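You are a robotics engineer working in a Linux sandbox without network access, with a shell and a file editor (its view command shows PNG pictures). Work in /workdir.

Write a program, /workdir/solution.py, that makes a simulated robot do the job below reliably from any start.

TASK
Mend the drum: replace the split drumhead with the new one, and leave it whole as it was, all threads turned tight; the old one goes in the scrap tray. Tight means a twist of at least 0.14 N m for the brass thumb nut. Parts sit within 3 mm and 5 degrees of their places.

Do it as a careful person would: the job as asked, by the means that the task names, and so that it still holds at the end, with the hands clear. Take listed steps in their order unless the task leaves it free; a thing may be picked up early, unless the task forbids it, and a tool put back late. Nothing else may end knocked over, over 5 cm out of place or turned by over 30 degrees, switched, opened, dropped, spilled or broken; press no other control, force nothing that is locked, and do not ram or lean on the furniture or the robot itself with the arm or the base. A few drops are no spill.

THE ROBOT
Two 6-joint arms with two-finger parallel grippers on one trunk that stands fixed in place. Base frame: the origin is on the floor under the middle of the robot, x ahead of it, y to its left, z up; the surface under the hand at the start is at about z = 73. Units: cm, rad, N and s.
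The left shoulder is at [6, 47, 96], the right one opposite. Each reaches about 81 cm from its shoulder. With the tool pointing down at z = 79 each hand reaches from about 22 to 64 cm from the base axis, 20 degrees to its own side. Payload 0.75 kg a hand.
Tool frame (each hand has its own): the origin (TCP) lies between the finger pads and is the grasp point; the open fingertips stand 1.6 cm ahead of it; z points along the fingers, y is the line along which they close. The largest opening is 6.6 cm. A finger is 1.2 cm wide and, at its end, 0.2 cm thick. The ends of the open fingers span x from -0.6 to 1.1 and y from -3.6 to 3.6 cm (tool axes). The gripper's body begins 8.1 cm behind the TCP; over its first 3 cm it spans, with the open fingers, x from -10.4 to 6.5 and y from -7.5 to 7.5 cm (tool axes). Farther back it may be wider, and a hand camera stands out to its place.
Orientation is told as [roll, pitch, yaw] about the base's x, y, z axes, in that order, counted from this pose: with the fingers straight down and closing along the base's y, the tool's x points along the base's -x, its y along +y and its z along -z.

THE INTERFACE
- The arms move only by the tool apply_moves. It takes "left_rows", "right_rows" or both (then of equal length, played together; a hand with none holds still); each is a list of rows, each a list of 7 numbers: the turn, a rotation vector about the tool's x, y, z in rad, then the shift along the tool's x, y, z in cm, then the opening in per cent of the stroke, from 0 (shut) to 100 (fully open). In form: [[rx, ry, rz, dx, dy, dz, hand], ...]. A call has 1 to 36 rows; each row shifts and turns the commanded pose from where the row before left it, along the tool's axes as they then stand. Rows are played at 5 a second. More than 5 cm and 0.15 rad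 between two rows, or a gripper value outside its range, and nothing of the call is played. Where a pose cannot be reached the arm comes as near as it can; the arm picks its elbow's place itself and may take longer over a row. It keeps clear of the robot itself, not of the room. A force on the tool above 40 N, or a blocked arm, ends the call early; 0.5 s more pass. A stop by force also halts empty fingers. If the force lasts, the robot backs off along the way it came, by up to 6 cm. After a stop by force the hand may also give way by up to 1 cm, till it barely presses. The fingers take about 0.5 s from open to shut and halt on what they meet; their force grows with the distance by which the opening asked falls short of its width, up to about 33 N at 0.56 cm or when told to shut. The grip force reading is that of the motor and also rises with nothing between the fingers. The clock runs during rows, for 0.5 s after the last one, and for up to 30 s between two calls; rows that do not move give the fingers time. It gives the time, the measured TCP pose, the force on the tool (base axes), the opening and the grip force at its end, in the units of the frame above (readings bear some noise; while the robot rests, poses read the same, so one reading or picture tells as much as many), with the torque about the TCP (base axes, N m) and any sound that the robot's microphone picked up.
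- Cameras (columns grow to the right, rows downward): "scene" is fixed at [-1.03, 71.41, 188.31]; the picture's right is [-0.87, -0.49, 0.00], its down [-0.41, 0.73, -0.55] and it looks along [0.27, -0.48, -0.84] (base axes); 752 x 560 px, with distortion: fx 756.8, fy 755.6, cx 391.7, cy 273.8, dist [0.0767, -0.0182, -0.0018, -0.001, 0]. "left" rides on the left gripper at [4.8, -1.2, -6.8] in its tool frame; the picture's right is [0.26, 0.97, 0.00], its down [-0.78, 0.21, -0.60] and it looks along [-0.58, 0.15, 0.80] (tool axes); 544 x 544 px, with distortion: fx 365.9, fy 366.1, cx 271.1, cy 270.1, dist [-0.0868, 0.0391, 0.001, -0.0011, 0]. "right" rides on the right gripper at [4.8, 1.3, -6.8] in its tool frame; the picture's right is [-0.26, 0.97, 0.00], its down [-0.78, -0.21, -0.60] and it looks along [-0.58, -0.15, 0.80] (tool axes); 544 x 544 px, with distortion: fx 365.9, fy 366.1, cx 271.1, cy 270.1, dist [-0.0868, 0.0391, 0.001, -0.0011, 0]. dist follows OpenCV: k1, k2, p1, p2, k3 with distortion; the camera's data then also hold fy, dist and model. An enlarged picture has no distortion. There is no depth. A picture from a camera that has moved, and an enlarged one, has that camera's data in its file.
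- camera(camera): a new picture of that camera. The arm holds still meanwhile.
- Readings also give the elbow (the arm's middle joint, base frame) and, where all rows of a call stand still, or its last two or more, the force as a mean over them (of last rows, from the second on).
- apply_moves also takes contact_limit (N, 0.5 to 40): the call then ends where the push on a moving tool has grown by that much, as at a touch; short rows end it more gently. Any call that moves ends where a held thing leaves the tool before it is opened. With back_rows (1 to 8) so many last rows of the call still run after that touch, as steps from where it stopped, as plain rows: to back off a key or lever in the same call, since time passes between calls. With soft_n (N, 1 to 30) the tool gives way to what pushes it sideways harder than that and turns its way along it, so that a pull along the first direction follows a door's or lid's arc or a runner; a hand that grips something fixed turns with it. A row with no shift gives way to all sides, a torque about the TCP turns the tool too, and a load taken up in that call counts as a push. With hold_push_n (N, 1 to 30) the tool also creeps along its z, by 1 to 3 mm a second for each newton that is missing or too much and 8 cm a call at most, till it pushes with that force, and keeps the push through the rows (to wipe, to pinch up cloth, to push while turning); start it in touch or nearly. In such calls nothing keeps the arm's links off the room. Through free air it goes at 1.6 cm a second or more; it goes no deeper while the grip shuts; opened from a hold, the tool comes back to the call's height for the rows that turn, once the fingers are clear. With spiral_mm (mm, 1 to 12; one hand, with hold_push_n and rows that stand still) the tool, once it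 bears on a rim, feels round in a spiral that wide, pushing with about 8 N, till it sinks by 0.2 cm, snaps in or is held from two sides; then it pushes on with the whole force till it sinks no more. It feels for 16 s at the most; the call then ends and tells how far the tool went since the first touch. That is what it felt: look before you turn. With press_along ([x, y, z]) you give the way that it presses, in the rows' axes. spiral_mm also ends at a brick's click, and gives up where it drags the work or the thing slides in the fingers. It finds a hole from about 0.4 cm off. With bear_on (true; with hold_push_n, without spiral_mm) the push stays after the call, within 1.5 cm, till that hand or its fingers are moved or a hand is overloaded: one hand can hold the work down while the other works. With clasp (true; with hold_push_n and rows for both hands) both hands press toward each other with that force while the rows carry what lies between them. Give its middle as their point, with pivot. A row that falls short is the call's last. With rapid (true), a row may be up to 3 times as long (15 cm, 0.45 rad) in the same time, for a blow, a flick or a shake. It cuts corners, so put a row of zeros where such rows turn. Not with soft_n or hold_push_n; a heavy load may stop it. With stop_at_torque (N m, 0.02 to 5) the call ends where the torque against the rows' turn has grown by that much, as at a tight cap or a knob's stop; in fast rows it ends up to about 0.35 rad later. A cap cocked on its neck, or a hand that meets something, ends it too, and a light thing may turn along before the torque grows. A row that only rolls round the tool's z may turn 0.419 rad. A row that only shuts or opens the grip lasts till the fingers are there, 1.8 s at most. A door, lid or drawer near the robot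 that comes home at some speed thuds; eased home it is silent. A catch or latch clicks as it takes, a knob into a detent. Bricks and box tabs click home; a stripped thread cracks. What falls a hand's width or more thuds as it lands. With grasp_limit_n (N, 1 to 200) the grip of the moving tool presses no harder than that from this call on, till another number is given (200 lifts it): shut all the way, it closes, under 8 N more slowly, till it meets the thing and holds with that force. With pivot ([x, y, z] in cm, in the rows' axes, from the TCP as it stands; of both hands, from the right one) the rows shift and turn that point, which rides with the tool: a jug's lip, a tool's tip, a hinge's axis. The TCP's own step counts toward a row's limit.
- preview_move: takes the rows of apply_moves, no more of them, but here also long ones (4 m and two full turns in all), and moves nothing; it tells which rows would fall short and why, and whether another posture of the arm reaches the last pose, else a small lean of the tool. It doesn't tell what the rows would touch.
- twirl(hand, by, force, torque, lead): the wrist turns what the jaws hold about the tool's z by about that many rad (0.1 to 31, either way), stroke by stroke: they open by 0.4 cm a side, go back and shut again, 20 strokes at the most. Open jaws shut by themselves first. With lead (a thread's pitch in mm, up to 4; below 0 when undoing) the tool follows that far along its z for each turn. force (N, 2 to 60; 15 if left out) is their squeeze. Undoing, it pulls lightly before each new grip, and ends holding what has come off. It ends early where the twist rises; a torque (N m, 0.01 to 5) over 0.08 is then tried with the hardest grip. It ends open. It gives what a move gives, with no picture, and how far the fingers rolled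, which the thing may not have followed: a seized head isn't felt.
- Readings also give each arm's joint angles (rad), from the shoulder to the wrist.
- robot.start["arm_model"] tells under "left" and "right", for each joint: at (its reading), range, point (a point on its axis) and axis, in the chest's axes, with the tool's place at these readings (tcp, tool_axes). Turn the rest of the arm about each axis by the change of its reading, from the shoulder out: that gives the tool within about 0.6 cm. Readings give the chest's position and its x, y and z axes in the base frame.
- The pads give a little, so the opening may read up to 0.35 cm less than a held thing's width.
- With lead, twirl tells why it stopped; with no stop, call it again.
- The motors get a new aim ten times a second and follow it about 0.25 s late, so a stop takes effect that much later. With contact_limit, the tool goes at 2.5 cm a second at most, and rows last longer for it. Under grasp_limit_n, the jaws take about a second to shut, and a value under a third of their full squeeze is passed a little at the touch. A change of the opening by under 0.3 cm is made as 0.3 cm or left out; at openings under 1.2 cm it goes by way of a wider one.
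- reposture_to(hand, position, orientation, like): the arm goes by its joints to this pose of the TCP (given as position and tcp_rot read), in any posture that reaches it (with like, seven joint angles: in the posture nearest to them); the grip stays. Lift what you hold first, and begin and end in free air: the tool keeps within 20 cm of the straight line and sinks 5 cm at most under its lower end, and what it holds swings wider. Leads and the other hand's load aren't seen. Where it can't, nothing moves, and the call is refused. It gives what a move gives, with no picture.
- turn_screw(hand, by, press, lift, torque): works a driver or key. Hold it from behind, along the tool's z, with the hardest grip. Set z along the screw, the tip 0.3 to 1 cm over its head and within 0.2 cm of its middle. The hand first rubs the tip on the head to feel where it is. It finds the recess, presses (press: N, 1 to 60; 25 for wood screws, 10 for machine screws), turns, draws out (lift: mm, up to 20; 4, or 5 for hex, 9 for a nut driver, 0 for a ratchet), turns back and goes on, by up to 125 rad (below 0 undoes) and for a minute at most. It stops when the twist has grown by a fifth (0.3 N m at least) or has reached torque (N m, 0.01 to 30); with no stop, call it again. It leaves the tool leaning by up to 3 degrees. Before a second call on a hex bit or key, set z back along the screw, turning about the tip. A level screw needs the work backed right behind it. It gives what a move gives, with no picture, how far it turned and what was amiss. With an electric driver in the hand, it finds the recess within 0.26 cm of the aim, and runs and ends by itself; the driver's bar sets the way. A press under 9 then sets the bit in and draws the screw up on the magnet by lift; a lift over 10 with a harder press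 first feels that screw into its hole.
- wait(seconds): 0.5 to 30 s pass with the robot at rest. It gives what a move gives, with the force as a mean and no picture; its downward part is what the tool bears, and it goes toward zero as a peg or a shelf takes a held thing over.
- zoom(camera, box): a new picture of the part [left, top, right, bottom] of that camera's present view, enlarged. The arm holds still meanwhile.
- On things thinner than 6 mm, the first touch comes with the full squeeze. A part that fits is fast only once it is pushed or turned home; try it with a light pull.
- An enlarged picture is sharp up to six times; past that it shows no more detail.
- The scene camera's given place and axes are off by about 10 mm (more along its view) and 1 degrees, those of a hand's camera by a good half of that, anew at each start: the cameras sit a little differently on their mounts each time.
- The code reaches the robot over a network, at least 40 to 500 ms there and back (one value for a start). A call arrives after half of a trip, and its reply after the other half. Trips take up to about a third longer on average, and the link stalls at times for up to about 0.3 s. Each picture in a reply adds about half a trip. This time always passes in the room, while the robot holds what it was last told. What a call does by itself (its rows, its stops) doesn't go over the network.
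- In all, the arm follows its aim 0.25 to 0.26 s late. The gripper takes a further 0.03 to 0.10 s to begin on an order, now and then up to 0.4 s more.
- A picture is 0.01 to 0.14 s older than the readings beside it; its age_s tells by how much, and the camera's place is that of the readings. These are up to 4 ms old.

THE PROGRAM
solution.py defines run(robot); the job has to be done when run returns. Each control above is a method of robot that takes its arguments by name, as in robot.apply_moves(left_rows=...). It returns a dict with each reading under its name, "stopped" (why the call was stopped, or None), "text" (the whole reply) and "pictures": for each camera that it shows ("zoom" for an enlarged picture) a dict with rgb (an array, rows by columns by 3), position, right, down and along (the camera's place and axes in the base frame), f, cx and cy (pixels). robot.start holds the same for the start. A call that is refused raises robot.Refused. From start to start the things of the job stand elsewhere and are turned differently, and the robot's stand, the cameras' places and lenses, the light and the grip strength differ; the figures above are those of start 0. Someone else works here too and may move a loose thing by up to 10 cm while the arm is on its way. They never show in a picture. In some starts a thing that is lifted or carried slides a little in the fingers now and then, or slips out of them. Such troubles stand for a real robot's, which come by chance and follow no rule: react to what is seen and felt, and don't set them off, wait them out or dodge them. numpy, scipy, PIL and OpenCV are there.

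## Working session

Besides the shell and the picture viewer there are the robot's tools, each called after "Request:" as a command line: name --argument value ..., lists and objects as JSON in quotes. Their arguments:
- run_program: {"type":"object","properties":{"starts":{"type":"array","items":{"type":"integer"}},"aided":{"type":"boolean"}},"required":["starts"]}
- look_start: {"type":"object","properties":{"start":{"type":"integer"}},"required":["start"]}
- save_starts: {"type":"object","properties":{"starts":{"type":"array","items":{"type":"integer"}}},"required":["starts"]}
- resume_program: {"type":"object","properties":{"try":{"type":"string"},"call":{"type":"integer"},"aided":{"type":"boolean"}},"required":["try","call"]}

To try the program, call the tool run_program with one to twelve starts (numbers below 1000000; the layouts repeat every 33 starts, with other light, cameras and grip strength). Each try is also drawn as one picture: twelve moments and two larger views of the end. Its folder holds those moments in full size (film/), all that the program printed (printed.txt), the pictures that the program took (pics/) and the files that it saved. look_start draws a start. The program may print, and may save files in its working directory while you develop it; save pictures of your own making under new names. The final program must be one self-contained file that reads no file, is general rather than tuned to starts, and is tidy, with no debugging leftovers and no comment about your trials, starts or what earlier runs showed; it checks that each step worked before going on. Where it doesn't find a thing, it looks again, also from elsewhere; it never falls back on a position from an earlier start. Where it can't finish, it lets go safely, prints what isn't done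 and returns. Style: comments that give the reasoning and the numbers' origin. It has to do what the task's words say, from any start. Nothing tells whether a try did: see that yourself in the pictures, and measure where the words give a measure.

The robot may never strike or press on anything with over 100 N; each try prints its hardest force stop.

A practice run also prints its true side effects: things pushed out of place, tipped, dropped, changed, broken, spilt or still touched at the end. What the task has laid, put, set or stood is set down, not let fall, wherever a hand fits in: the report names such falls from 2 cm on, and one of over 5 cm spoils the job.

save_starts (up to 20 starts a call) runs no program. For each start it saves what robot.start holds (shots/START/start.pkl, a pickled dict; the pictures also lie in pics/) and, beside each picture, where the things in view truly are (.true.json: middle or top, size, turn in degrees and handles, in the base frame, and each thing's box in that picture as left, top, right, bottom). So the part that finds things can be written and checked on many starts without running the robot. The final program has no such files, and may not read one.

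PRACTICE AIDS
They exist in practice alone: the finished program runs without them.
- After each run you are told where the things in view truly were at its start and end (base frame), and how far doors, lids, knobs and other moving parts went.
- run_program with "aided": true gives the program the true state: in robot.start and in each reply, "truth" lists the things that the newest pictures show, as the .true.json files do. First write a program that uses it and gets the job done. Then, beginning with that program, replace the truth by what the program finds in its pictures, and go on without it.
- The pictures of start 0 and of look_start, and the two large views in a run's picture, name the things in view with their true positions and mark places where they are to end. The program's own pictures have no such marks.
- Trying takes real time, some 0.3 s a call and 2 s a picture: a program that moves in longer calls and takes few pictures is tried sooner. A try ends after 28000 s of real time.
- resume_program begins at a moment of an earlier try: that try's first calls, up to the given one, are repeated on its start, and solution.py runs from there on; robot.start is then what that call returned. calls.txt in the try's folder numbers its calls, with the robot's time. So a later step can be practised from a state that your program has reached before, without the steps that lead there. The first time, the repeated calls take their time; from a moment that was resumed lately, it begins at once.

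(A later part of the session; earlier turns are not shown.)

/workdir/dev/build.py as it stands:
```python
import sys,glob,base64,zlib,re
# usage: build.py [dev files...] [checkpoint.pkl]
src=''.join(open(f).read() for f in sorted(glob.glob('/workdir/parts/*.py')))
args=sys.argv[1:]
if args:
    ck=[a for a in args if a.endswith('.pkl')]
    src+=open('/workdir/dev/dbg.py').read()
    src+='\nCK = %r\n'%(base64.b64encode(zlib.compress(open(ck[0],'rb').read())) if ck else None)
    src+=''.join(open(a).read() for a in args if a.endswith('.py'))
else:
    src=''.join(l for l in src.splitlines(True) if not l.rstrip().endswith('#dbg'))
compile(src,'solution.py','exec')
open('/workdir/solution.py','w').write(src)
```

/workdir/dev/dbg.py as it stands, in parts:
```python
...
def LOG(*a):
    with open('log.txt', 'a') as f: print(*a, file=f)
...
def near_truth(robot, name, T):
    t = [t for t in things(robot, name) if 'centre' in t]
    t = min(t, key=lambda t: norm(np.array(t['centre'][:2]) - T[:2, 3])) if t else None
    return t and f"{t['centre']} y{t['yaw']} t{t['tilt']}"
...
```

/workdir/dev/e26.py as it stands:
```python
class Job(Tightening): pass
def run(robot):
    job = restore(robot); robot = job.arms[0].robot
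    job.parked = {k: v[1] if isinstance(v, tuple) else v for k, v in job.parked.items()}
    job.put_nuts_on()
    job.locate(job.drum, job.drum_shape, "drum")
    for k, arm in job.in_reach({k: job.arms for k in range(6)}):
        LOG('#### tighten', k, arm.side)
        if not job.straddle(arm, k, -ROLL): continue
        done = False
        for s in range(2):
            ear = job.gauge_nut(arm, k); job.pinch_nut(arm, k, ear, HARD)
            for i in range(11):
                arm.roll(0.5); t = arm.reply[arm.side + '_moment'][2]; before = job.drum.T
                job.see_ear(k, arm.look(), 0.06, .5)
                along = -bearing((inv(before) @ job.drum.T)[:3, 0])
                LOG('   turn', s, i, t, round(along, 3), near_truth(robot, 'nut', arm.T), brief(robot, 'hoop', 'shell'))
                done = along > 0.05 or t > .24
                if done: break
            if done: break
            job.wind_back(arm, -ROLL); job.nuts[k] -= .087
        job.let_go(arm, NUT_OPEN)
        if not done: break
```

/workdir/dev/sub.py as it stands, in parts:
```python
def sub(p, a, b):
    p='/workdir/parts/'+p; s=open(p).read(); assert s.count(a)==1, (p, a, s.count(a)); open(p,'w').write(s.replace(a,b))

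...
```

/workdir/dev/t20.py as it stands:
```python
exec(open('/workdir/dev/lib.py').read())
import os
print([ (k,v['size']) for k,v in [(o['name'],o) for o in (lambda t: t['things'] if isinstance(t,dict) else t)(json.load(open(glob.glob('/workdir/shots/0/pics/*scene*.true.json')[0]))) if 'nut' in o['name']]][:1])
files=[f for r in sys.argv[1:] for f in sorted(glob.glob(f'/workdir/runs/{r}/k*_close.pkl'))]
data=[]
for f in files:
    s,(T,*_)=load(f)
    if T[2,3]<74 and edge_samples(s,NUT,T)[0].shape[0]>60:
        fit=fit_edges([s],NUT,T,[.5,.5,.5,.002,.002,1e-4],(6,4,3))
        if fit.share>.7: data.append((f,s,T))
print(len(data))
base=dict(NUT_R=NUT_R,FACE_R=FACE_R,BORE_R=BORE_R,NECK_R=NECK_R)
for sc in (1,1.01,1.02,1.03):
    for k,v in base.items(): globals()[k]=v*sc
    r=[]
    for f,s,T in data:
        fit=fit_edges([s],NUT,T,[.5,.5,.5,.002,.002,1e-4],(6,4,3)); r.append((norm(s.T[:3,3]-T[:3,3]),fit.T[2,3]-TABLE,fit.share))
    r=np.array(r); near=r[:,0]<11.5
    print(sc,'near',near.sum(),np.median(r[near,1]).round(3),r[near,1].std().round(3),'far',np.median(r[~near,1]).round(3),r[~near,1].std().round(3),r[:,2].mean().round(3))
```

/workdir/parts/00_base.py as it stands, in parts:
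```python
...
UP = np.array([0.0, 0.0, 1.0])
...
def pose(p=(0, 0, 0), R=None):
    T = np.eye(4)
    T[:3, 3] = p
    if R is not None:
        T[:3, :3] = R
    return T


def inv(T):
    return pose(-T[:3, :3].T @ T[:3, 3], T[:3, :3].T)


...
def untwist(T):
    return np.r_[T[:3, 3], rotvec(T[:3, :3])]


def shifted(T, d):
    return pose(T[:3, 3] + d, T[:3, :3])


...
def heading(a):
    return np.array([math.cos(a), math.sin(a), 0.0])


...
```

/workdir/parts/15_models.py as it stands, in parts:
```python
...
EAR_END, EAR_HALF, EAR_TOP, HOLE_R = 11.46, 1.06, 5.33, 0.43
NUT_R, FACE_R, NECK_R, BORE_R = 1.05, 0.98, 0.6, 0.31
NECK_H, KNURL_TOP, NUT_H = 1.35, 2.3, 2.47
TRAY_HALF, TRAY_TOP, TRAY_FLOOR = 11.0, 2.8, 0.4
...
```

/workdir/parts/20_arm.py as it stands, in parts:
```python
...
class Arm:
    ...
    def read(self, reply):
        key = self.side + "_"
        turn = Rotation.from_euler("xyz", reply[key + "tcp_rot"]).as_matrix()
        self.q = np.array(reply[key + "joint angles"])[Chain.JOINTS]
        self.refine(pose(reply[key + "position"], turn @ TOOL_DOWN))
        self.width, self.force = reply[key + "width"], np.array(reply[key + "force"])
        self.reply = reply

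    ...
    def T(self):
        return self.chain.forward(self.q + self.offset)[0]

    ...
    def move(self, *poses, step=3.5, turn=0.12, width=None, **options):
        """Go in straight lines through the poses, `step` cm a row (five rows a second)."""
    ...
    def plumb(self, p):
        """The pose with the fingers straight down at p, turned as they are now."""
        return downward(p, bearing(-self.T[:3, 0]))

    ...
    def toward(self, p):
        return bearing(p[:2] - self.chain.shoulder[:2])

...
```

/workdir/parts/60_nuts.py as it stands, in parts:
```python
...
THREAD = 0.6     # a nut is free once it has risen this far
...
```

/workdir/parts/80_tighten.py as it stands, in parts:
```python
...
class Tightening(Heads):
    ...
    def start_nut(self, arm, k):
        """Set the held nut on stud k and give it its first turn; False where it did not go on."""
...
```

```bash
cd /workdir && cat parts/70_hoop.py parts/75_heads.py
```

```text
# ---------------------------------------------------------------- the hoop

HOOP_CORNERS = np.array([heading(a) * EAR_END + UP * RING_TOP for a in np.arange(12) * math.pi / 6])
STUD_RISE = STUD_TOP - RING_TOP  # how high the hoop stands where its ears rest on the studs


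def holds_wall(arm):
    return 0.1 < arm.width < 0.8


class Hoops(Nuts):

    def hoop_grips(self, T):
        """The arms and wall grips that reach a hoop at T, the handiest first: near the arm's own
        shoulder, and so that the hand stands off to its own side and leaves the view to the other."""
        def cost(option):
            arm, G = option[0], T @ option[1]
            return (arm.distance(G[:3, 3]) - 0.6 * arm.sign * (G[1, 3] - T[1, 3])
                    + abs(wrap(arm.toward(G[:3, 3]) - bearing(-G[:3, 0]))))
        return sorted((o for o in self.wall_grips() if self.followed(o[0], [T @ o[1]])), key=cost)

    def hoop_place(self, arm, grip):
        """A free place on the table where this grip can lay the hoop, or None."""
        G = self.drum.T @ grip
        for spot in self.free_spots(arm, heading(arm.sign * 0.9) * 75, EAR_END + 2, HOOP_OUT + 3, HOOP_IN)[::5]:
            turn = arm.toward(spot) - arm.toward(self.drum.at)
            T = flat(spot[0], spot[1], TABLE - RING_TOP, bearing(self.drum.T[:3, 0]) + turn)
            if self.followed(arm, [T @ grip]) and self.bench.clearance(apply(T @ grip, GRIPPER)) > 2:
                return T
        return None

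    def park_hoop(self):
        self.locate(self.drum, self.drum_shape, "drum")
        for arm, grip in self.hoop_grips(self.drum.T):
            place = self.hoop_place(arm, grip)
            if place is not None and self.grip_wall(arm, self.drum, self.drum_shape, grip):
                break
        else:
            raise Trouble("the hoop could not be gripped")
        grip = inv(self.drum.T) @ arm.T
        arm.move(shifted(arm.T, UP * 2.5), step=0.4)
        arm.move(shifted(arm.T, UP * 3), step=1.0)
        self.hoop_on, self.drum.top, arm.load = False, STUD_TOP, apply(inv(grip), HOOP_CORNERS)
        LOG('lifted', arm.width, place[:3, 3], brief(arm.robot, 'hoop', 'shell'))  #dbg
        G = place @ downward(grip[:3, 3], bearing(-grip[:3, 0]))
        self.go(arm, arm.posture(shifted(G, UP * 5)), pace=0.7)
        arm.move(shifted(G, UP * 0.8), step=1.2)
        arm.move(shifted(G, -UP * 0.2), step=0.25)
        self.hoop = Thing(levelled(arm.T @ inv(grip), TABLE - RING_TOP), EAR_END, HOOP_TOP - RING_TOP)
        LOG('laid', arm.width, (arm.T @ inv(grip))[:3, 3], brief(arm.robot, 'hoop', 'shell'))  #dbg
        self.let_go(arm, 3.0)
        self.bench.things.append(self.hoop)

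    def fetch_hoop(self):
        """Returns the arm that holds the hoop and its tool's pose in the hoop's frame."""
        self.locate(self.hoop, HOOP, "hoop")
        owner = min(self.arms, key=lambda a: a.distance(self.hoop.at))
        for arm, grip in self.hoop_grips(self.drum.T):
            if (arm is owner and self.followed(arm, [self.hoop.T @ grip])
                    and self.grip_wall(arm, self.hoop, HOOP, grip)):
                grip = inv(self.hoop.T) @ arm.T
                arm.move(shifted(arm.T, UP * 5), step=1.0)
                self.bench.things.remove(self.hoop)
                arm.load = apply(inv(grip), HOOP_CORNERS)
                return arm, grip
        raise Trouble("the hoop could not be picked up")

    def see_hoop(self, arm, grip, drum):
        """The free hand's view of the held hoop over the drum: the tool's pose in the hoop's frame
        and the drum's pose, each None where it is not to be seen."""
        shot = self.watched(arm)
        hoop = match_turned(shot, HOOP, arm.T @ inv(grip), grip[:3, 3], 0.25, tilt=0.03, rise=0.4)
        fit = fit_edges([shot], self.drum_shape, drum, [1, 1, 0.02, 0.002, 0.002, 0.1], (6, 4), cover=(HOOP, hoop.T))
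        keep(shot, 'hoop', (HOOP, hoop.T)); LOG('see hoop', round(hoop.share, 2), round(fit.share, 2), untwist(inv(fit.T) @ hoop.T), untwist(inv(drum) @ fit.T), brief(arm.robot, 'hoop', 'shell'))  #dbg
        return (inv(hoop.T) @ arm.T if hoop.share > SEEN else None,
                levelled(fit.T, drum[2, 3]) if fit.share > 0.6 else None)

    def lower_hoop(self, arm, grip, drum):
        """Lower the ears onto the studs; False where they stay on top. The holes clear the studs
        by under 2 mm, and the arm errs most along its reach, so the hoop is swept to and fro that
        way while it sinks. It is not pressed: it could wedge on the head."""
        G = drum @ grip
        reach, middle = heading(arm.toward(G[:3, 3])), apply(inv(grip), UP * RING_TOP)
        arm.move(shifted(G, UP * (STUD_RISE + 0.4)), step=0.3)
        arm.settle(shifted(G, UP * (STUD_RISE + 0.3)), (0.12, 0.12, 0.25), 0.005, tries=4, point=middle)
        sweep = [reach * a + UP * z for a, z in ((-0.3, 1.35), (0.3, 1.1), (-0.3, 0.9), (0.3, 0.75), (0, 0.7))]
        circle = [heading(a) * 0.3 + UP * 0.7 for a in np.arange(1, 9) * math.pi / 4] + [UP * 0.7]
        for way in (sweep, circle):
            arm.move(*[shifted(G, d) for d in way], step=0.15, touching=True)
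            LOG('lowered', untwist(inv(drum) @ arm.T @ inv(grip)), arm.force, brief(arm.robot, 'hoop', 'shell', 'new'))  #dbg
            if arm.T[2, 3] - G[2, 3] < STUD_RISE - 0.25:
                return True
        return False

    def put_hoop_on(self):
        """Bring the hoop from the table and let it down over the studs."""
        self.locate(self.drum, self.drum_shape, "drum")
        arm, grip = self.fetch_hoop()
        drum = None
        for _ in range(8):
            if drum is None:
                self.watch(arm, [shifted(self.drum.T @ grip, UP * z) for z in (0, 7)])
                drum = self.drum_in(self.watched(arm))
                self.go(arm, arm.posture(shifted(drum @ grip, UP * 6)), pace=0.7, company=True)
            arm.move(shifted(drum @ grip, UP * (STUD_RISE + 1.2)), step=0.6)
            seen, drum = self.see_hoop(arm, grip, drum)
            if seen is None or drum is None:
                raise Trouble("hoop unseen")
            grip = seen
            if self.lower_hoop(arm, grip, drum):
                self.let_go(arm, 3.0)
                self.hoop_on, self.drum.T = True, levelled(drum, TABLE)
                self.drum.top = EAR_TOP + NUT_H + THREAD
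                return
            arm.move(shifted(arm.T, UP * 1.5), step=0.4)
        raise Trouble("the hoop does not go over the studs")

    def hoop_seat(self):
        """How far the hoop's highest side stands over its seat, and the way toward that side."""
        T, shot = self.locate(self.drum, self.drum_shape, "drum", tilt=0.03)
        T = fit_edges([shot], HOOP, T, [1, 1, 1, 0.05, 0.05, 0.1], (8, 4, 3)).T
        LOG('seat', round(T[2, 3] - TABLE, 2), round(lean_of(T), 3), brief(self.arms[0].robot, 'hoop', 'new', 'shell'))  #dbg
        return T[2, 3] - TABLE + HOOP_IN * lean_of(T), -unit(T[:3, 2] * [1, 1, 0])

    def nudge_hoop(self, way):
        """Push the hoop that way with one open finger, till the drum slides along a little."""
        for arm, grip in self.hoop_grips(self.drum.T):
            G = shifted(self.drum.T @ grip, UP * 0.3)
            across, q = G[:3, 1] @ way, arm.posture(shifted(G, UP * 4))
            if abs(across) > 0.9 and q is not None:
                self.go(arm, q, 3.0)
                arm.move(G, step=1.0)
                arm.move(shifted(G, np.sign(across) * G[:3, 1] * 1.8), G, step=0.3)
                arm.move(shifted(G, UP * 4), step=1.5)
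                return

    def drum_in(self, shot):
        """The drum's pose as this picture tells it."""
        fit = match([shot], self.drum_shape, self.drum.T)
        LOG('drum in', round(fit.share, 2), untwist(inv(self.drum.T) @ fit.T))  #dbg
        return levelled(fit.T, fit.T[2, 3])


# ---------------------------------------------------------------- the drumheads
# A head is too wide for the jaws, so it is taken from the side, between its ring's foot and its
# skin. Poses here are told in a level frame under the head, with x along the hand's way in.

DIP = 0.61      # the hand's slope on its way in: its rail then clears nuts and tray by a centimetre
ALIGNED = 0.09  # once squeezed, the head turns until the hand slopes this much against it
SAGGED = -0.1   # and this much where its far side hangs free
TILT = 0.21     # a head slopes this much as it leaves the shell or meets it
GAP = (-0.2, -0.1, 0, 0.1, 0.2)  # the fingers pass between two studs at these angles from midway
EDGE_OPEN = 3.9
EDGE_FORCE = 13
HEAD_CORNERS = np.array([heading(a) * RING_R + UP * RING_FOOT for a in np.arange(12) * math.pi / 6])


def sideways(r, z, dip, side, width):
    """The tool pose with the lower fingertip r short of the middle, at height z."""
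    along, x = rot([0, dip, 0])[:, 0], np.array([0.0, side, 0.0])
    middle = np.array([-r, 0, z]) + rot([0, dip, 0])[:, 2] * width / 2
    return pose(middle - TIP * along - PAD_MIDDLE * x, np.c_[x, np.cross(along, x), along])


def edge_grip(dip, side, depth):
    """The tool pose with the lower pad under the ring by `depth` and the upper tip on the skin."""
    width = (SKIN - RING_FOOT + depth * math.sin(dip)) / math.cos(dip)
    return sideways(RING_R - depth * math.cos(dip), RING_FOOT - depth * math.sin(dip), dip, side, width)


def tilted(angle, r, z):
    """A head raised at its near side, about a level line r beyond its middle and at height z."""
    return pose([r, 0, z], rot([0, angle, 0])) @ pose([-r, 0, -z])


def holds_head(arm):
    return 0.9 < arm.width < 3.0


def lifting_way(side, depth, support):
    """Over the start, the start, the grip, then up: the head pivots on its support's far rim
    while the hand levels out, so that the ring does not bind on the shell."""
    G = edge_grip(DIP, side, depth)
    start = shifted(G, [-2.8 - depth, 0, 0])
    rising = [tilted(TILT * t, support, SHELL_TOP) @ edge_grip(DIP + t * t * (ALIGNED - DIP), side, depth)
              for t in (0.35, 0.7, 1.0)]
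    return [shifted(start, UP * 6), start, G, *rising, shifted(rising[-1], UP * 5)]


def turning_way(side, by):
    """In to the grip as for lifting, round the drum's axis, and out again."""
    way_in = lifting_way(side, 0.7, SHELL_R)[:3]
    return [flat(0, 0, 0, -by / 2) @ T for T in way_in] + [flat(0, 0, 0, by / 2) @ T for T in way_in[::-1]]


def tray_way(side, depth):
    """Over the tray, down till the far edge is on its floor, then the open hand lowers the near
    edge, steep enough for the tray's rim, and draws out."""
    floor = pose([1.0, 0, TRAY_FLOOR - RING_FOOT])
    G = floor @ tilted(0.45, RING_R, RING_FOOT) @ edge_grip(ALIGNED, side, depth)
    low = [sideways(r, z, dip, side, 3.0) for r, z, dip in ((5.9, 4.2, 0.7), (6.6, 1.9, 0.82), (8.2, 3.0, 0.82))]
    return [shifted(G, UP * 6), shifted(G, UP * 0.8), G, *low, shifted(low[-1], UP * 7)]


def seating_way(side, depth):
    """Over the shell, the far ring down beyond its rim and drawn back against it; then the open
    hand draws its lower fingertip out over the near rim, and the ring slides down off it."""
    G = tilted(TILT, SHELL_R, SHELL_TOP) @ edge_grip(ALIGNED, side, depth)
    low = [sideways(r, z, dip, side, 4.6) for r, z, dip in ((7.4, 6.15, 0.36), (8.6, 6.0, 0.5), (11.5, 6.0, 0.55))]
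    return [shifted(G, [1.3, 0, 6.5]), shifted(G, [1.3, 0, 4.0]), shifted(G, [1.1, 0, 0]),
            shifted(G, [-0.1, 0, 0]), *low, shifted(low[-1], UP * 7)]


class Heads(Hoops):

    def way_in(self, arm, base, way, between_studs):
        """The frame, turned about `base`, in which this arm can go the way with the most room;
        returns that room (at most 2.5 cm, less a cost for awkward postures) and the frame."""
        if between_studs:
            yaws = np.add.outer((np.arange(6) + 0.5) * math.pi / 3, between_studs).ravel()
        else:
            yaws = np.arange(0, 2 * math.pi, 0.13)
        options = []
        for yaw in yaws:
            frame = base @ flat(0, 0, 0, yaw)
            across = abs(wrap(bearing(frame[:3, 0]) - arm.toward(base[:3, 3])))
            poses = [frame @ T for T in way]
            room = min(2.5, *(self.bench.clearance(apply(T, GRIPPER)) for T in poses))
            wrist = arm.distance(apply(poses[2], -UP * 20))
            if room > 0.3 and wrist < REACH + 3:
                options.append((room - 0.8 * abs(across - 0.9) - 0.02 * wrist, yaw, frame, poses))
        for score, _, frame, poses in sorted(options, reverse=True):
            if arm.through(poses) is not None:
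                return score, frame
        return -np.inf, None

    def plan_carry(self, source, goal, lifting, laying):
        """The arm, the side its camera is on, and the frames for taking a head and laying it down."""
        options = []
        for arm in self.arms:
            for side in (1, -1):
                a, A = self.way_in(arm, source.T, lifting(side), GAP * (source is self.drum))
                b, B = self.way_in(arm, goal.T, laying(side), GAP * (goal is self.drum)) if A is not None else (a, A)
                LOG('plan', arm.side, side, a, b)  #dbg
                options.append((a + b, len(options), arm, side, A, B))
        if max(options)[0] == -np.inf:
            raise Trouble("there is no room for the hand beside a drumhead")
        return max(options)[2:]

    def grip_edge(self, arm, thing, shape, frame, way, force):
        """Close on a head's edge. Returns the frame as seen from close by, or None where the head
        was not there."""
        yaw = bearing(frame[:3, 0])
        self.go(arm, arm.through([frame @ T for T in way]), EDGE_OPEN)
        arm.move(frame @ way[1], step=1.5)
        T = self.close_look(arm.look(), thing, shape, step=0.15, tilt=0.015, rise=0.5)
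        if T is None:
            arm.move(frame @ way[0])
            return None
        # Tilt errors of this view grow with distance, so go by where it shows the near edge.
        edge = apply(T, (rot(-UP * bearing(T[:3, 0])) @ heading(yaw)) * -RING_R + UP * RING_FOOT)
        frame = flat(*(edge + heading(yaw) * RING_R - UP * RING_FOOT), yaw)
        arm.settle(frame @ way[1], (0.5, 0.25, 0.5), tries=2)
        arm.move(frame @ way[2], step=0.6)
        arm.settle(frame @ way[2], (0.3, 0.2, 0.12), point=UP * TIP)
        arm.hand(0, force)
        LOG('edge', arm.width, untwist(inv(frame @ way[2]) @ arm.T), brief(arm.robot, 'head', 'shell'))  #dbg
        return frame

    def lift_head(self, arm, thing, shape, frame, way):
        """Take a head by its edge and lift it; False where it was not there or is not held."""
        frame = self.grip_edge(arm, thing, shape, frame, way, EDGE_FORCE)
        if frame is None:
            return False
        arm.move(*[frame @ T for T in way[3:6]], step=0.5, turn=0.05)
        LOG('raised', arm.width, untwist(inv(frame @ way[5]) @ arm.T), brief(arm.robot, 'head', 'shell'))  #dbg
        arm.move(frame @ way[6], step=0.8)
        LOG('lifted', arm.width, brief(arm.robot, 'head', 'shell', 'rest'))  #dbg
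        if not holds_head(arm):
            arm.hand(EDGE_OPEN)
        return holds_head(arm) and arm.opening == 0

    def scrap_old_head(self):
        depth = 0.7  # the lower fingertip then stops 2 mm short of the shell
        self.locate(self.tray, TRAY, "tray")
        self.locate(self.drum, self.drum_shape, "drum")
        arm, side, A, B = self.plan_carry(self.drum, self.tray, lambda s: lifting_way(s, depth, SHELL_R),
                                          lambda s: tray_way(s, depth))
        LOG('old head', arm.side, side, bearing(A[:3, 0]), bearing(B[:3, 0]))  #dbg
        if not self.lift_head(arm, self.drum, self.drum_shape, A, lifting_way(side, depth, SHELL_R)):
            raise Trouble("the old head could not be lifted")
        self.head_on, arm.load = False, apply(inv(edge_grip(SAGGED, side, depth)), HEAD_CORNERS)
        way = [B @ T for T in tray_way(side, depth)]
        self.go(arm, arm.through(way), pace=0.6)
        arm.move(way[1], step=1.0)
        arm.move(way[2], step=0.3)
        LOG('in tray', arm.width, brief(arm.robot, 'split'))  #dbg
        arm.hand(3.0)
        arm.load = NOTHING
        for T in way[3:6]:
            arm.move(T, step=0.5, turn=0.05)
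            LOG('lower', untwist(inv(T) @ arm.T), brief(arm.robot, 'split', 'tray'))  #dbg
        arm.move(way[6], step=1.5)

    def seat_new_head(self):
        depth = 1.2
        self.locate(self.new_head, HEAD, "new head")
        self.locate(self.drum, self.drum_shape, "drum")
        self.new_head.half = REST_R  # what stays behind
        arm, side, A, B = self.plan_carry(self.new_head, self.drum, lambda s: lifting_way(s, depth, REST_R),
                                          lambda s: seating_way(s, depth))
        LOG('new head', arm.side, side, bearing(A[:3, 0]), bearing(B[:3, 0]))  #dbg
        if not self.lift_head(arm, self.new_head, HEAD, A, lifting_way(side, depth, REST_R)):
            raise Trouble("the new head could not be lifted")
        grip = edge_grip(ALIGNED, side, depth)
        arm.load = apply(inv(edge_grip(SAGGED, side, depth)), HEAD_CORNERS)
        way = seating_way(side, depth)
        self.watch(arm, [B @ T for T in way])
        drum = match([self.other(arm).look()], self.drum_shape, self.drum.T)
        B = flat(*drum.T[:3, 3], bearing(B[:3, 0]))
        self.go(arm, arm.through([B @ T for T in way]), pace=0.6, company=True)
        arm.move(B @ way[1], step=0.8)
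        shot = self.watched(arm)
        fit = match([shot], HEAD, arm.T @ inv(grip), step=0.25, tilt=0.1, rise=1.0)
        keep(shot, 'whead', (HEAD, fit.T)); LOG('head seen', drum.share, fit.share, fit.count, untwist(grip @ inv(arm.T) @ fit.T), brief(arm.robot, 'new', 'shell'))  #dbg
        # The far side sags until the shell bears it: go by the near edge, and sideways by the middle.
        near = np.array([-RING_R, 0, RING_FOOT])
        seen, expected = inv(B) @ fit.T, inv(B) @ arm.T @ inv(grip)
        off = apply(seen, near) - apply(expected, near)
        off[1] = (apply(seen, UP * SKIN) - apply(expected, UP * SKIN))[1]
        way = [B @ shifted(T, -off if i < 4 else off * [0, -1, 0]) for i, T in enumerate(way)]
        LOG('off', off)  #dbg
        arm.settle(way[1], (0.2, 0.3, 0.3), 0.01, tries=3, point=apply(inv(grip), UP * SKIN))
        for i, T in enumerate(way[2:7]):
            if i == 2:
                arm.hand(3.0)
                arm.load = NOTHING
            arm.move(T, step=0.3, turn=0.04, width=4.6 if i >= 2 else None)
            LOG('seating', i, arm.width, untwist(inv(T) @ arm.T), brief(arm.robot, 'new', 'shell'))  #dbg
        arm.move(way[7], step=1.5)
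        checkpoint(self, 'head laid')  #dbg
        self.centre_head()

    def centre_head(self):
        """A head that lies off the middle rides on the shell's rim and hangs low on the side where
        it juts out. Pushed in from there, it drops over the rim."""
        for _ in range(6):
            head = Thing(self.drum.T, RING_R, SKIN)
            T, shot = self.locate(head, HEAD, "new head", step=0.25, tilt=0.15, rise=1.0)
            middle = apply(T, UP * SKIN)
            LOG('centre', lean_of(T), middle, brief(self.arms[0].robot, 'new', 'shell'))  #dbg
            if lean_of(T) < 0.035 and middle[2] < TABLE + SKIN + 0.35:
                self.head_on = True
                return
            low = unit(T[:3, 2] * [1, 1, 0])
            guess = flat(*(middle - 0.7 * low)[:2], TABLE, bearing(self.drum.T[:3, 0]))
            shell = match_turned(shot, SHELL, guess, ORIGIN, 0.17, cover=(HEAD, T))
            keep(shot, 'shell', (SHELL, shell.T)); LOG('shell', shell.share, shell.count, shell.T[:3, 3], low)  #dbg
            self.drum.T = levelled(shell.T, TABLE) if shell.share > 0.6 else guess
            self.push_head(T, low, np.clip((middle - self.drum.at) @ low, 0.3, 3.0) + 0.4)
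        raise Trouble("the new head does not sit on the shell")

    def turn_head(self, by):
        """Turn the seated head a little on the shell."""
        self.locate(self.drum, self.drum_shape, "drum")
        options = [(*self.way_in(arm, self.drum.T, turning_way(side, by), (-0.1, 0, 0.1)), arm, side)
                   for arm in self.arms for side in (1, -1)]
        _, frame, arm, side = max(options, key=lambda option: option[0])
        way = turning_way(side, by)
        if frame is not None:
            frame = self.grip_edge(arm, self.drum, self.drum_shape, frame, way, 5)
        if frame is not None:
            arm.move(frame @ way[3], step=0.3)
            LOG('turned', arm.width, brief(arm.robot, 'new', 'shell'))  #dbg
            arm.hand(EDGE_OPEN)
            arm.move(frame @ way[4], step=0.6)
            arm.move(frame @ way[5], step=1.5)

    def fit_hoop(self):
        """The hoop is a close fit on the head and may catch on its edge. A push toward the high
        side frees it. Where it doesn't, the two are out of round against each other, which a
        small turn of the head puts right."""
        for _ in range(6):
            self.put_hoop_on()
            for pushes_left in (2, 1, 0):
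                height, way = self.hoop_seat()
                if height < 0.15:
                    return
                if pushes_left:
                    self.nudge_hoop(way)
            checkpoint(self, 'hoop caught')  #dbg
            self.park_hoop()
            self.turn_head(0.19)
        raise Trouble("the hoop does not go down on the head")

    def push_head(self, T, low, by):
        """Push the head at T in from the side `low` with the shut fingers, clear of the studs."""
        from_stud = wrap(bearing(low) - bearing(self.drum.T[:3, 0]), math.pi / 3)
        out = heading(bearing(low) - from_stud + math.copysign(max(abs(from_stud), 0.26), from_stud))
        tip = apply(T, UP * RING_FOOT + RING_R * unit(out @ T[:3, :3] * [1, 1, 0])) + 0.4 * out - 0.1 * UP
        for lean in (0.0, 0.15, 0.3, 0.45, 0.6):
            for arm in sorted(self.arms, key=lambda a: a.distance(tip)):
                R = rot(np.cross(heading(arm.toward(tip)), UP) * lean) @ downward(tip, bearing(-out))[:3, :3]
                G = pose(tip - R[:, 2] * TIP, R)
                way = [shifted(G, d) for d in (low * 0.9 + UP * 5, low * 0.9, -low * by, low * 0.9 + UP * 5)]
                q = arm.through(way)
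                if q is not None:
                    self.go(arm, q, 0.0)
                    arm.move(way[1], step=1.0)
                    arm.settle(way[1], (0.3, 0.3, 0.2), tries=2)
                    arm.move(way[2], step=0.25, touching=True)
                    LOG('push', arm.side, lean, by, untwist(inv(way[2]) @ arm.T), brief(arm.robot, 'new', 'shell'))  #dbg
                    arm.move(shifted(arm.T, low + 2 * UP), step=0.5)
                    arm.move(way[3], step=1.5)
                    return
        raise Trouble("the new head lies askew, out of reach")
```

```bash
cd /workdir && cat parts/80_tighten.py; cat dev/show.sh dev/sub.py; ls runs | tail -8; tail -80 runs/043_start11/log.txt
```

```text
# ---------------------------------------------------------------- the nuts, back on

TOUCH = 0.05  # a nut is first run down to this far over its ear
TIGHT = 0.16  # N m; the task asks for 0.14, and the wrist turns on a little after it feels this


class Tightening(Heads):

    def fetch_nut(self, arm, nut):
        """Pick a standing nut off the table; False where it is not there or not held."""
        def room(rolled):
            G = arm.upright(nut.at + UP * NUT_GRIP[2, 3], rolled)
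            return min(self.bench.clearance(apply(G, GRIPPER)), 2.5) - 0.1 * abs(rolled)

        rolled = max(np.linspace(-2.4, 2.4, 7), key=room)
        self.go(arm, arm.posture(arm.upright(nut.at + UP * (NUT_GRIP[2, 3] + 3.5), rolled)), NUT_OPEN)
        if self.close_look(arm.look(), nut, NUT) is None:
            return False
        G = arm.plumb(nut.at + UP * NUT_GRIP[2, 3])
        arm.move(shifted(G, UP * 1.8), step=1.0)
        arm.settle(shifted(G, UP * 1.8), (0.25, 0.25, 0.5), tries=3)
        arm.move(G, step=0.6)
        T = self.close_look(arm.look(), nut, NUT, step=0.06, rise=0.15)
        if T is not None:
            arm.settle(arm.plumb(T[:3, 3] + UP * NUT_GRIP[2, 3]) @ pose([-0.12, 0, 0]), (0.08, 0.15, 0.17))
            self.close_on_nut(arm, T[:3, 3], HARD)
        arm.move(shifted(arm.T, UP * 3), step=1.0)
        held = self.held_nut(arm, arm.picture())
        LOG('fetched', arm.width, near_truth(arm.robot, 'nut', arm.T))  #dbg
        if held:
            self.bench.things.remove(nut)
        return held

    def bare_stud(self, arm, k):
        """Take the held nut over stud k, high enough for the camera to see the ear past it.
        Returns the ear's pose about the stud, or None."""
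        ear = self.drum.T @ flat(*stud(k)[:2], EAR_TOP, k * math.pi / 3)
        q = arm.posture(arm.upright(ear[:3, 3] + UP * (5.3 + TIP), -math.pi / 2) @ pose([-0.6, 0, 0]))
        if q is None:
            return None
        self.go(arm, q)
        shot = arm.picture()
        if not self.held_nut(arm, shot):
            return None
        fit = match([arm.masked(shot)], EAR, ear, tilt=0.002, rise=0.15, step=0.12)
        keep(shot, 'ear', (EAR, fit.T)); LOG('ear', round(fit.share, 2), fit.count, untwist(inv(ear) @ fit.T))  #dbg
        if fit.share < 0.65 or fit.count < 30:
            return None
        found = search_edges([shot], STUD_END, fit.T, lattice((0.2, 0.02), (0.2, 0.02)), blur=0.7)
        end = fit_edges([shot], STUD_END, found, [0.1, 0.1, 0.01, 0.002, 0.002, 1e-4], (2, 2))
        keep(shot, 'stud', (STUD_END, end.T)); LOG('stud', round(end.share, 2), end.count, untwist(inv(fit.T) @ end.T)[:3])  #dbg
        self.drum.T = shifted(self.drum.T, (fit.T - ear)[:3, 3] * [1, 1, 0])
        return (end if end.share > 0.6 else fit).T

    def start_nut(self, arm, k):
        """Set the held nut on stud k and give it its first turn; False where it did not go on."""
        ear = self.bare_stud(arm, k)
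        if ear is None:
            return False
        G = arm.plumb(ear[:3, 3]) @ pose(-arm.nut)
        low, reach = shifted(G, UP * (THREAD - 0.05)), heading(arm.toward(ear[:3, 3]))
        arm.move(shifted(G, UP * 2.2), step=1.0)
        arm.move(shifted(G, UP * 1.45), step=0.3)
        arm.settle(shifted(G, UP * 1.3), (0.07, 0.07, 0.15), point=arm.nut)
        LOG('over stud', untwist(inv(G) @ arm.T)[:3], arm.force, near_truth(arm.robot, 'nut', arm.T))  #dbg
        arm.move(low, step=0.15, touching=True)
        LOG('on stud', untwist(inv(G) @ arm.T)[:3], arm.force, near_truth(arm.robot, 'nut', arm.T))  #dbg
        if arm.T[2, 3] - G[2, 3] > THREAD + 0.25:  # on the stud's end; the arm errs most along its reach
            arm.move(*[shifted(low, reach * d) for d in (0.2, -0.2, 0)], step=0.1, touching=True)
            LOG('swept', untwist(inv(G) @ arm.T)[:3], arm.force, near_truth(arm.robot, 'nut', arm.T))  #dbg
        if arm.T[2, 3] - G[2, 3] < THREAD + 0.4:
            stopped = arm.roll(ROLL - arm.rolled, stop_at_torque=0.1)
            LOG('first turn', stopped, arm.T[:3, 3] - G[:3, 3], arm.force, near_truth(arm.robot, 'nut', arm.T))  #dbg
            if self.nut_is_fast(arm, k):
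                self.nuts[k], arm.load = THREAD - PITCH / 2, NOTHING
                self.wind_back(arm, -ROLL)
                return True
        arm.move(shifted(arm.T, UP * 2), step=0.4)
        return False

    def nut_is_fast(self, arm, k):
        """A light pull: where the thread has caught, the drum's side comes up with the hand."""
        ear, low = self.see_ear(k, arm.look(), 0.06), arm.T
        if ear is None:
            return False
        arm.move(shifted(low, UP * 0.8), step=0.2)
        shot, ear = arm.look(), ear @ flat(0, 0, 0, k * math.pi / 3)
        step = (arm.T[:3, 3] - low[:3, 3]) @ ear[:3, :3]
        options = np.outer(np.arange(-0.3, 1.31, 0.05), np.r_[step, 0, 0, 0])
        risen = search_edges([shot], EAR, ear, options)[2, 3] - ear[2, 3]
        keep(shot, 'pull', (EAR, shifted(ear, UP * risen))); LOG('pull', step, round(risen, 2), arm.width, near_truth(arm.robot, 'nut', arm.T), brief(arm.robot, 'shell', 'hoop'))  #dbg
        if risen < step[2] / 2:
            return False
        arm.move(low, step=0.2)
        return True

    def run_down(self, arm, k):
        """With the open fingers about the nut: turn it down till it all but touches the ear. Any
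        farther, and a nut with none opposite it would lever the hoop up."""
        for _ in range(10):
            ear = self.gauge_nut(arm, k)
            if ear is not None and self.nuts[k] < TOUCH + 0.02:
                return True
            if ear is None or not self.pinch_nut(arm, k, ear, RUN_FORCE):
                return False
            before, wanted = arm.rolled, (self.nuts[k] - TOUCH) / PITCH * 2 * math.pi
            stopped = arm.roll(min(wanted, ROLL - before), stop_at_torque=0.07)
            LOG('run', round(self.nuts[k], 3), bool(stopped), round(arm.rolled - before, 2), arm.reply[arm.side + '_moment'][2], arm.width, near_truth(arm.robot, 'nut', arm.T), brief(arm.robot, 'shell', 'hoop'))  #dbg
            self.nuts[k] -= PITCH * (arm.rolled - before) / (2 * math.pi)
            if not holds_nut(arm):
                return False
            if self.nuts[k] < TOUCH + (PITCH if stopped else 0.02):
                return True
            self.wind_back(arm, -ROLL)
        return False

    def put_nut_on(self, arm, k):
        """Fetch stud k's nut and run it down; False where that has to be tried again."""
        if k in self.nuts:
            if not self.straddle(arm, k, -ROLL):
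                return False
        else:
            if not self.fetch_nut(arm, self.parked[k]):
                raise Trouble("fetch")
            if not any(self.start_nut(arm, k) for _ in range(4)):
                raise Trouble("start")
        down = self.run_down(arm, k)
        self.let_go(arm, NUT_OPEN)
        return down

    def put_nuts_on(self):
        for _ in range(18):
            self.locate(self.drum, self.drum_shape, "drum")
            hands = {k: [a for a in self.arms if k in self.nuts or a.distance(nut.at) < REACH]
                     for k, nut in self.parked.items()}
            if not self.in_reach(hands):
                self.bring_in_reach(hands)
                continue
            k, arm = self.in_reach(hands)[-1]  # the drum creeps, and the farthest may get out of reach
            LOG('#### nut on', k, arm.side, arm.robot.t)  #dbg
            if self.put_nut_on(arm, k):
                del self.parked[k]
                checkpoint(self, f'nut {k} on')  #dbg
            if not self.parked:
                return
        raise Trouble("a nut does not go on")
#!/bin/bash
# usage: show.sh run [extra grep -v pattern]
cut -c1-220 /workdir/runs/$1/log.txt | grep -v "^go\|settled${2:+\\|$2}" | sed 's/ drum hoop/ H/g; s/rum shell/S/g; s/ drumhead/D/g; s/  */ /g'
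def sub(p, a, b):
    p='/workdir/parts/'+p; s=open(p).read(); assert s.count(a)==1, (p, a, s.count(a)); open(p,'w').write(s.replace(a,b))

def cut(p, a, b, new):
    p='/workdir/parts/'+p; s=open(p).read(); assert s.count(a)==1,(p,a,s.count(a)); i=s.index(a); j=len(s) if b is None else s.index(b,i); open(p,'w').write(s[:i]+new+s[j:])
036_start11
037_start11
038_start11
039_start11
040_start11
041_start11
042_start11
043_start11
[19] held 0.89 108 [ 0.049 -0.     2.352] -> [-0.036 -0.024  2.413]
fetched 2.03 [42.9, 14.7, 76.7] y7.0 t1
go left [41.881  9.495 85.23 ] rise 6 3 2.0
[20] held 0.77 108 [-0.036 -0.024  2.413] -> [ 0.049 -0.032  2.29 ]
[21] ear 0.94 65 [ 0.115  0.068 -0.091  0.    -0.     0.002]
[22] stud 0.86 28 [0.074 0.162 0.   ]
   settled 1 [-0.786  0.34  -0.515 -0.004 -0.096  0.082]
over stud [ 0.051 -0.023 -1.223] [-1.4  1.4  3. ] [41.0, 9.1, 80.5] y91.0 t0
on stud [ 0.054 -0.05  -0.763] [-5.3  5.1  4. ] [41.0, 9.1, 80.1] y91.0 t0
first turn None [ 0.195 -0.027  0.695] [-2.   2.8  3.2] [41.1, 9.1, 80.0] y-164.0 t0
[23] close 0.78 46 [-0.079 -0.009 -0.024  0.     0.     0.011]
[24] pull [-0.093 -0.042  0.566] 0.74 2.03 [41.1, 9.0, 80.6] y-165.0 t2 rum shell [44.3, -0.7, 76.4] y18.0 t2 ; drum hoop [44.4, -0.8, 79.2] y18.0 t2
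[25] close 0.87 181 [ 0.187 -0.047 -0.029 -0.002  0.006 -0.02 ]
   nut 5 0.87 108 lift 0.553 in tool [ 0.001 -0.067  2.389] [41.1, 9.2, 80.0] y-165.0 t0  [44.2, -0.7, 76.2] y18.0 t0
   settled 0 [ 0.023 -0.282 -0.64   0.053 -0.469 -0.   ]
run 0.553 False 5.79 0.0 2.07 [40.9, 9.2, 79.9] y-136.0 t0 rum shell [44.2, -0.7, 76.2] y18.0 t0 ; drum hoop [44.2, -0.7, 79.0] y18.0 t0
[26] close 0.86 177 [ 0.08   0.063 -0.035 -0.001  0.006  0.008]
   nut 5 0.9 102 lift 0.462 in tool [-0.068  0.09   2.418] [40.9, 9.2, 79.9] y-136.0 t0  [44.2, -0.7, 76.2] y18.0 t0
   settled 0 [-0.788  0.318 -0.995 -0.11  -0.499  0.   ]
run 0.462 False 5.78 0.0 2.07 [40.9, 9.2, 79.9] y-107.0 t0 rum shell [44.1, -0.7, 76.2] y18.0 t0 ; drum hoop [44.2, -0.7, 79.0] y18.0 t0
[27] close 0.9 182 [ 0.065 -0.031 -0.032 -0.001  0.005  0.001]
   nut 5 0.92 108 lift 0.373 in tool [-0.082 -0.01   2.433] [40.9, 9.2, 79.8] y-107.0 t0  [44.1, -0.7, 76.2] y18.0 t0
   settled 1 [-0.349  0.697  0.186  0.017  0.175  0.223]
run 0.373 False 5.79 0.04 2.07 [40.9, 9.2, 79.8] y-79.0 t0 rum shell [44.1, -0.7, 76.2] y18.0 t0 ; drum hoop [44.2, -0.7, 79.0] y18.0 t0
[28] close 0.84 185 [-0.006  0.001 -0.028  0.001  0.001 -0.004]
   nut 5 0.91 108 lift 0.283 in tool [-0.161  0.045  3.042] [40.9, 9.2, 79.7] y-79.0 t0  [44.1, -0.7, 76.2] y18.0 t0
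   settled 6 [-0.097  0.142 -1.147  0.232 -0.098 -0.146]
run 0.283 False 5.77 0.01 2.07 [41.1, 9.5, 79.8] y-48.0 t0 rum shell [44.2, -0.5, 76.2] y17.0 t0 ; drum hoop [44.2, -0.5, 79.0] y17.0 t0
[29] close 0.8 176 [-0.015 -0.182  0.02   0.     0.002 -0.016]
   nut 5 0.82 107 lift 0.198 in tool [ 0.191 -0.217  2.778] [41.1, 9.5, 79.6] y-48.0 t0  [44.2, -0.5, 76.2] y17.0 t0
   settled 0 [ 0.491 -0.845 -0.438  0.076 -0.24  -0.   ]
run 0.198 False 5.8 -0.01 2.07 [41.1, 9.4, 79.7] y-18.0 t0 rum shell [44.1, -0.5, 76.2] y17.0 t0 ; drum hoop [44.2, -0.6, 79.0] y17.0 t0
[30] close 0.88 182 [ 0.048  0.068 -0.033 -0.001  0.004  0.003]
   nut 5 0.9 107 lift 0.109 in tool [-0.066 -0.198  3.154] [41.0, 9.4, 79.6] y-18.0 t0  [44.1, -0.5, 76.2] y17.0 t0
   settled 1 [-0.669  0.093  0.989  0.137 -0.408  0.01 ]
run 0.109 False 3.71 0.0 2.07 [41.0, 9.5, 79.5] y130.0 t0 rum shell [44.1, -0.4, 76.2] y17.0 t0 ; drum hoop [44.1, -0.4, 79.0] y17.0 t0
== checkpoint 723 t 1467.9 nut 5 on
go left [ 24.  42. 108.] rise 0 1 2.0
go right [38.342 -4.098 98.932] rise 0 1 2.0
[31] locate drum 0.84 350 [-0.124 -0.19  -0.082  0.003  0.01   0.01 ]
#### nut on 1 right 1474.7
go right [ 36.125 -14.774  78.951] rise 3 3 1.8
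[32] close 0.8 107 [ 0.129  0.137  0.14   0.001 -0.     0.   ]
   settled 0 [-0.022 -0.289 -0.289  0.163  0.094 -0.073]
[33] close 0.8 106 [ 0.006  0.047  0.068  0.002  0.    -0.   ]
   settled 6 [-2.013  0.647 -0.43  -0.291 -0.693  0.138]
[34] held 0.81 108 [-0.075  0.     2.375] -> [-0.044  0.023  2.326]
fetched 2.07 [35.8, -14.7, 77.0] y74.0 t0
go right [37.039 -7.673 85.23 ] rise 3 3 2.0
[35] held 0.9 108 [-0.044  0.023  2.326] -> [-0.028  0.03   2.292]
[36] ear 0.97 73 [-0.124 -0.049 -0.1    0.     0.     0.007]
[37] stud 0.82 28 [ 0.055 -0.034  0.   ]
   settled 0 [ 0.755  0.097  0.338 -0.004 -0.041 -0.03 ]
over stud [-0.055 -0.007 -1.351] [2.4 2.8 2.9] [37.1, -7.9, 80.7] y167.0 t1
on stud [-0.037 -0.06  -1.189] [ 1.4  1.8 13.7] [37.1, -7.8, 80.5] y167.0 t1
swept [ 0.031 -0.193 -1.195] [-7.  -7.4  4.9] [37.3, -7.8, 80.5] y167.0 t0
go right [37.086 -7.548 85.23 ] rise 0 1 1.6
[38] held 0.83 108 [-0.028  0.03   2.292] -> [-0.025  0.031  2.271]
[39] ear 0.99 73 [ 0.091 -0.013 -0.099  0.    -0.    -0.003]
[40] stud 0.96 28 [-0.038 -0.044 -0.   ]
   settled 1 [-0.908 -0.238 -0.611  0.255  0.25  -0.122]
over stud [ 0.075  0.005 -1.208] [-2.4 -1.8  3. ] [37.1, -7.9, 80.5] y167.0 t1
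on stud [ 0.069 -0.09  -1.173] [-4.7 -6.3 11.4] [37.2, -7.9, 80.5] y167.0 t1
swept [-0.063 -0.472 -1.209] [-6.9 -8.7  5.7] [37.4, -7.5, 80.5] y167.0 t0
go right [37.015 -7.607 85.23 ] rise 0 1 1.6
[41] held 0.86 108 [-0.025  0.031  2.271] -> [-0.052  0.008  2.308]
[42] ear 0.97 73 [-0.412 -0.044 -0.093  0.     0.     0.007]
[43] stud 0.79 28 [ 0.022 -0.031 -0.   ]
   settled 6 [ 1.092  0.143  0.73  -0.576  0.466  0.048]
over stud [-0.055  0.016 -1.409] [ 9.  10.8 -3.9] [37.2, -7.6, 80.8] y167.0 t1
on stud [ 0.221 -0.124 -1.152] [ -9.  -10.8   4.9] [37.5, -7.7, 80.5] y167.0 t1
swept [ 0.25  -0.122 -1.162] [-8.  -9.2  2.4] [37.6, -7.7, 80.5] y167.0 t1
go right [37.26  -7.273 85.23 ] rise 0 1 1.8
[44] held 0.81 108 [-0.052  0.008  2.308] -> [-0.038  0.016  2.295]
[45] ear 0.97 73 [-0.074 -0.038 -0.075  0.     0.     0.011]
[46] stud 1.0 28 [-0.025  0.025  0.   ]
   settled 1 [ 0.597 -0.983 -0.473  0.261  0.238  0.064]
over stud [-0.031  0.057 -1.229] [-2.1 -1.8  2.8] [37.3, -7.6, 80.6] y167.0 t2
on stud [ 0.016 -0.233 -1.176] [-1.3 -0.9 12.6] [37.5, -7.4, 80.5] y167.0 t1
swept [ 0.033 -0.465 -1.18 ] [-7.1 -8.9  4.9] [37.7, -7.2, 80.5] y167.0 t0
```

```bash
cd /workdir && cp -r parts /tmp/parts_bak2 && cat dev/t21.py && cat dev/lib.py && ls runs/043_start11 | head -80
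```

```text
exec(open('/workdir/dev/t20.py').read().split('base=dict')[0])
P=dict(NUT_R=1.08,FACE_R=1.01,BORE_R=.32,NECK_R=.61,NECK_H=1.3,KNURL_TOP=2.25,NUT_H=2.41)
globals().update(P)
def refit(z=.03):
    return [fit_edges([s],NUT,levelled(T,TABLE) if False else T,[.5,.5,z,.002,.002,1e-4],(6,4,3),prior=levelled(T,TABLE)) for f,s,T in data]
def groups(s,T):
    C=inv(s.T)@T; o=NUT(inv(C)[:3,3]); out=[]
    for i in range(len(o.edges)):
        def one(eye,i=i):
            q=NUT(eye); q.edges=[q.edges[i]]; return q
        uv,n,k,J=edge_samples(s,one,T)
        if len(uv)<3: out.append((np.nan,np.nan,np.nan)); continue
        e=edge_strength(s,uv,n,k,5); m=e.mean(0); j=1+m[1:-1].argmax(); off=j-5+.5*(m[j-1]-m[j+1])/min(m[j-1]-2*m[j]+m[j+1],-1e-9)
        out.append((off/np.linalg.norm(J[:,:2],axis=1).mean(),m[j],off))
    return out
fits=refit(.5)
print('z',np.round([f.T[2,3]-TABLE for f in fits],2),np.mean([f.share for f in fits]))
g=np.array([groups(s,f.T) for (_,s,_),f in zip(data,fits) if len(NUT(inv(inv(s.T)@f.T)[:3,3]).edges)==7])
for n,x in zip('bore face lowrim knurlL knurlR neckL neckR'.split(),np.moveaxis(g,1,0)): print(n,np.nanmedian(x,0).round(3),np.nanstd(x[:,0]).round(3),np.isfinite(x[:,0]).sum())
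import glob,sys,pickle,json
exec(''.join(open(f).read() for f in sorted(glob.glob('/workdir/parts/*.py'))))
np.set_printoptions(precision=3, suppress=True, linewidth=190)
def start(s): return pickle.load(open(f'/workdir/shots/{s}/start.pkl','rb'))
def truth(s):
    out={}
    for f in glob.glob(f'/workdir/shots/{s}/pics/*.true.json'):
        t=json.load(open(f)); t=t['things'] if isinstance(t,dict) else t
        for o in t:
            if 'centre' in o and 'nut' not in o['name']: out[o['name']]=o
    return out
def load(f):
    d,Ts=pickle.load(open(f,'rb'))
    s=Shot(dict(rgb=d['rgb'],f=1,cx=0,cy=0,right=[1,0,0],down=[0,1,0],along=[0,0,1],position=[0,0,0])); s.__dict__.update(d)
    return s,Ts
calls.txt
ck0660.pkl
ck0723.pkl
film
film.png
k001_drum.jpg
k001_drum.pkl
k002_close.jpg
k002_close.pkl
k003_close.jpg
k003_close.pkl
k004_held.jpg
k004_held.pkl
k005_held.jpg
k005_held.pkl
k006_ear.jpg
k006_ear.pkl
k007_stud.jpg
k007_stud.pkl
k008_close.jpg
k008_close.pkl
k009_pull.jpg
k009_pull.pkl
k010_close.jpg
k010_close.pkl
k011_close.jpg
k011_close.pkl
k012_close.jpg
k012_close.pkl
k013_close.jpg
k013_close.pkl
k014_close.jpg
k014_close.pkl
k015_close.jpg
k015_close.pkl
k016_drum.jpg
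k016_drum.pkl
k017_close.jpg
k017_close.pkl
k018_close.jpg
k018_close.pkl
k019_held.jpg
k019_held.pkl
k020_held.jpg
k020_held.pkl
k021_ear.jpg
k021_ear.pkl
k022_stud.jpg
k022_stud.pkl
k023_close.jpg
k023_close.pkl
k024_pull.jpg
k024_pull.pkl
k025_close.jpg
k025_close.pkl
k026_close.jpg
k026_close.pkl
k027_close.jpg
k027_close.pkl
k028_close.jpg
k028_close.pkl
k029_close.jpg
k029_close.pkl
k030_close.jpg
k030_close.pkl
k031_drum.jpg
k031_drum.pkl
k032_close.jpg
k032_close.pkl
k033_close.jpg
k033_close.pkl
k034_held.jpg
k034_held.pkl
k035_held.jpg
k035_held.pkl
k036_ear.jpg
k036_ear.pkl
k037_stud.jpg
k037_stud.pkl
k038_held.jpg
```

```bash
cd /workdir && python3 - <<'E'
exec(open('/workdir/dev/sub.py').read())
sub('15_models.py','1.05, 0.98, 0.6, 0.31','1.09, 1.0, 0.61, 0.32')
sub('15_models.py','1.35, 2.3, 2.47','1.3, 2.25, 2.4')
sub('80_tighten.py','def start_nut(self, arm, k):\n        """Set the held nut on stud k and give it its first turn; False where it did not go on."""','def start_nut(self, arm, k, aside):\n        """Set the held nut on stud k, aiming so far aside (tool axes), and give it its first turn;\n        False where it did not go on."""')
sub('80_tighten.py','G = arm.plumb(ear[:3, 3]) @ pose(-arm.nut)','G = arm.plumb(ear[:3, 3]) @ pose(aside - arm.nut)')
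sub('80_tighten.py','''        if arm.T[2, 3] - G[2, 3] > THREAD + 0.25:  # on the stud's end; the arm errs most along its reach
            arm.move(*[shifted(low, reach * d) for d in (0.2, -0.2, 0)], step=0.1, touching=True)
            LOG('swept', untwist(inv(G) @ arm.T)[:3], arm.force, near_truth(arm.robot, 'nut', arm.T))  #dbg
''','')
sub('80_tighten.py','low, reach = shifted(G, UP * (THREAD - 0.05)), heading(arm.toward(ear[:3, 3]))','low = shifted(G, UP * (THREAD - 0.05))')
sub('80_tighten.py','any(self.start_nut(arm, k) for _ in range(4))','any(self.start_nut(arm, k, aside) for aside in AIMS)')
sub('80_tighten.py','''

class Tightening''','''# A nut finds its stud from 1 mm off; after misses the aim goes round in steps of that size.
AIMS = 0.1 * np.array([(0, 0, 0), (0, 0, 0), (1, 0, 0), (-1, 0, 0), (0, 1, 0), (0, -1, 0), (0, 0, 0)])


class Tightening''')
E
python3 dev/build.py dev/e26.py runs/043_start11/ck0723.pkl
```

```text
(no output)
```

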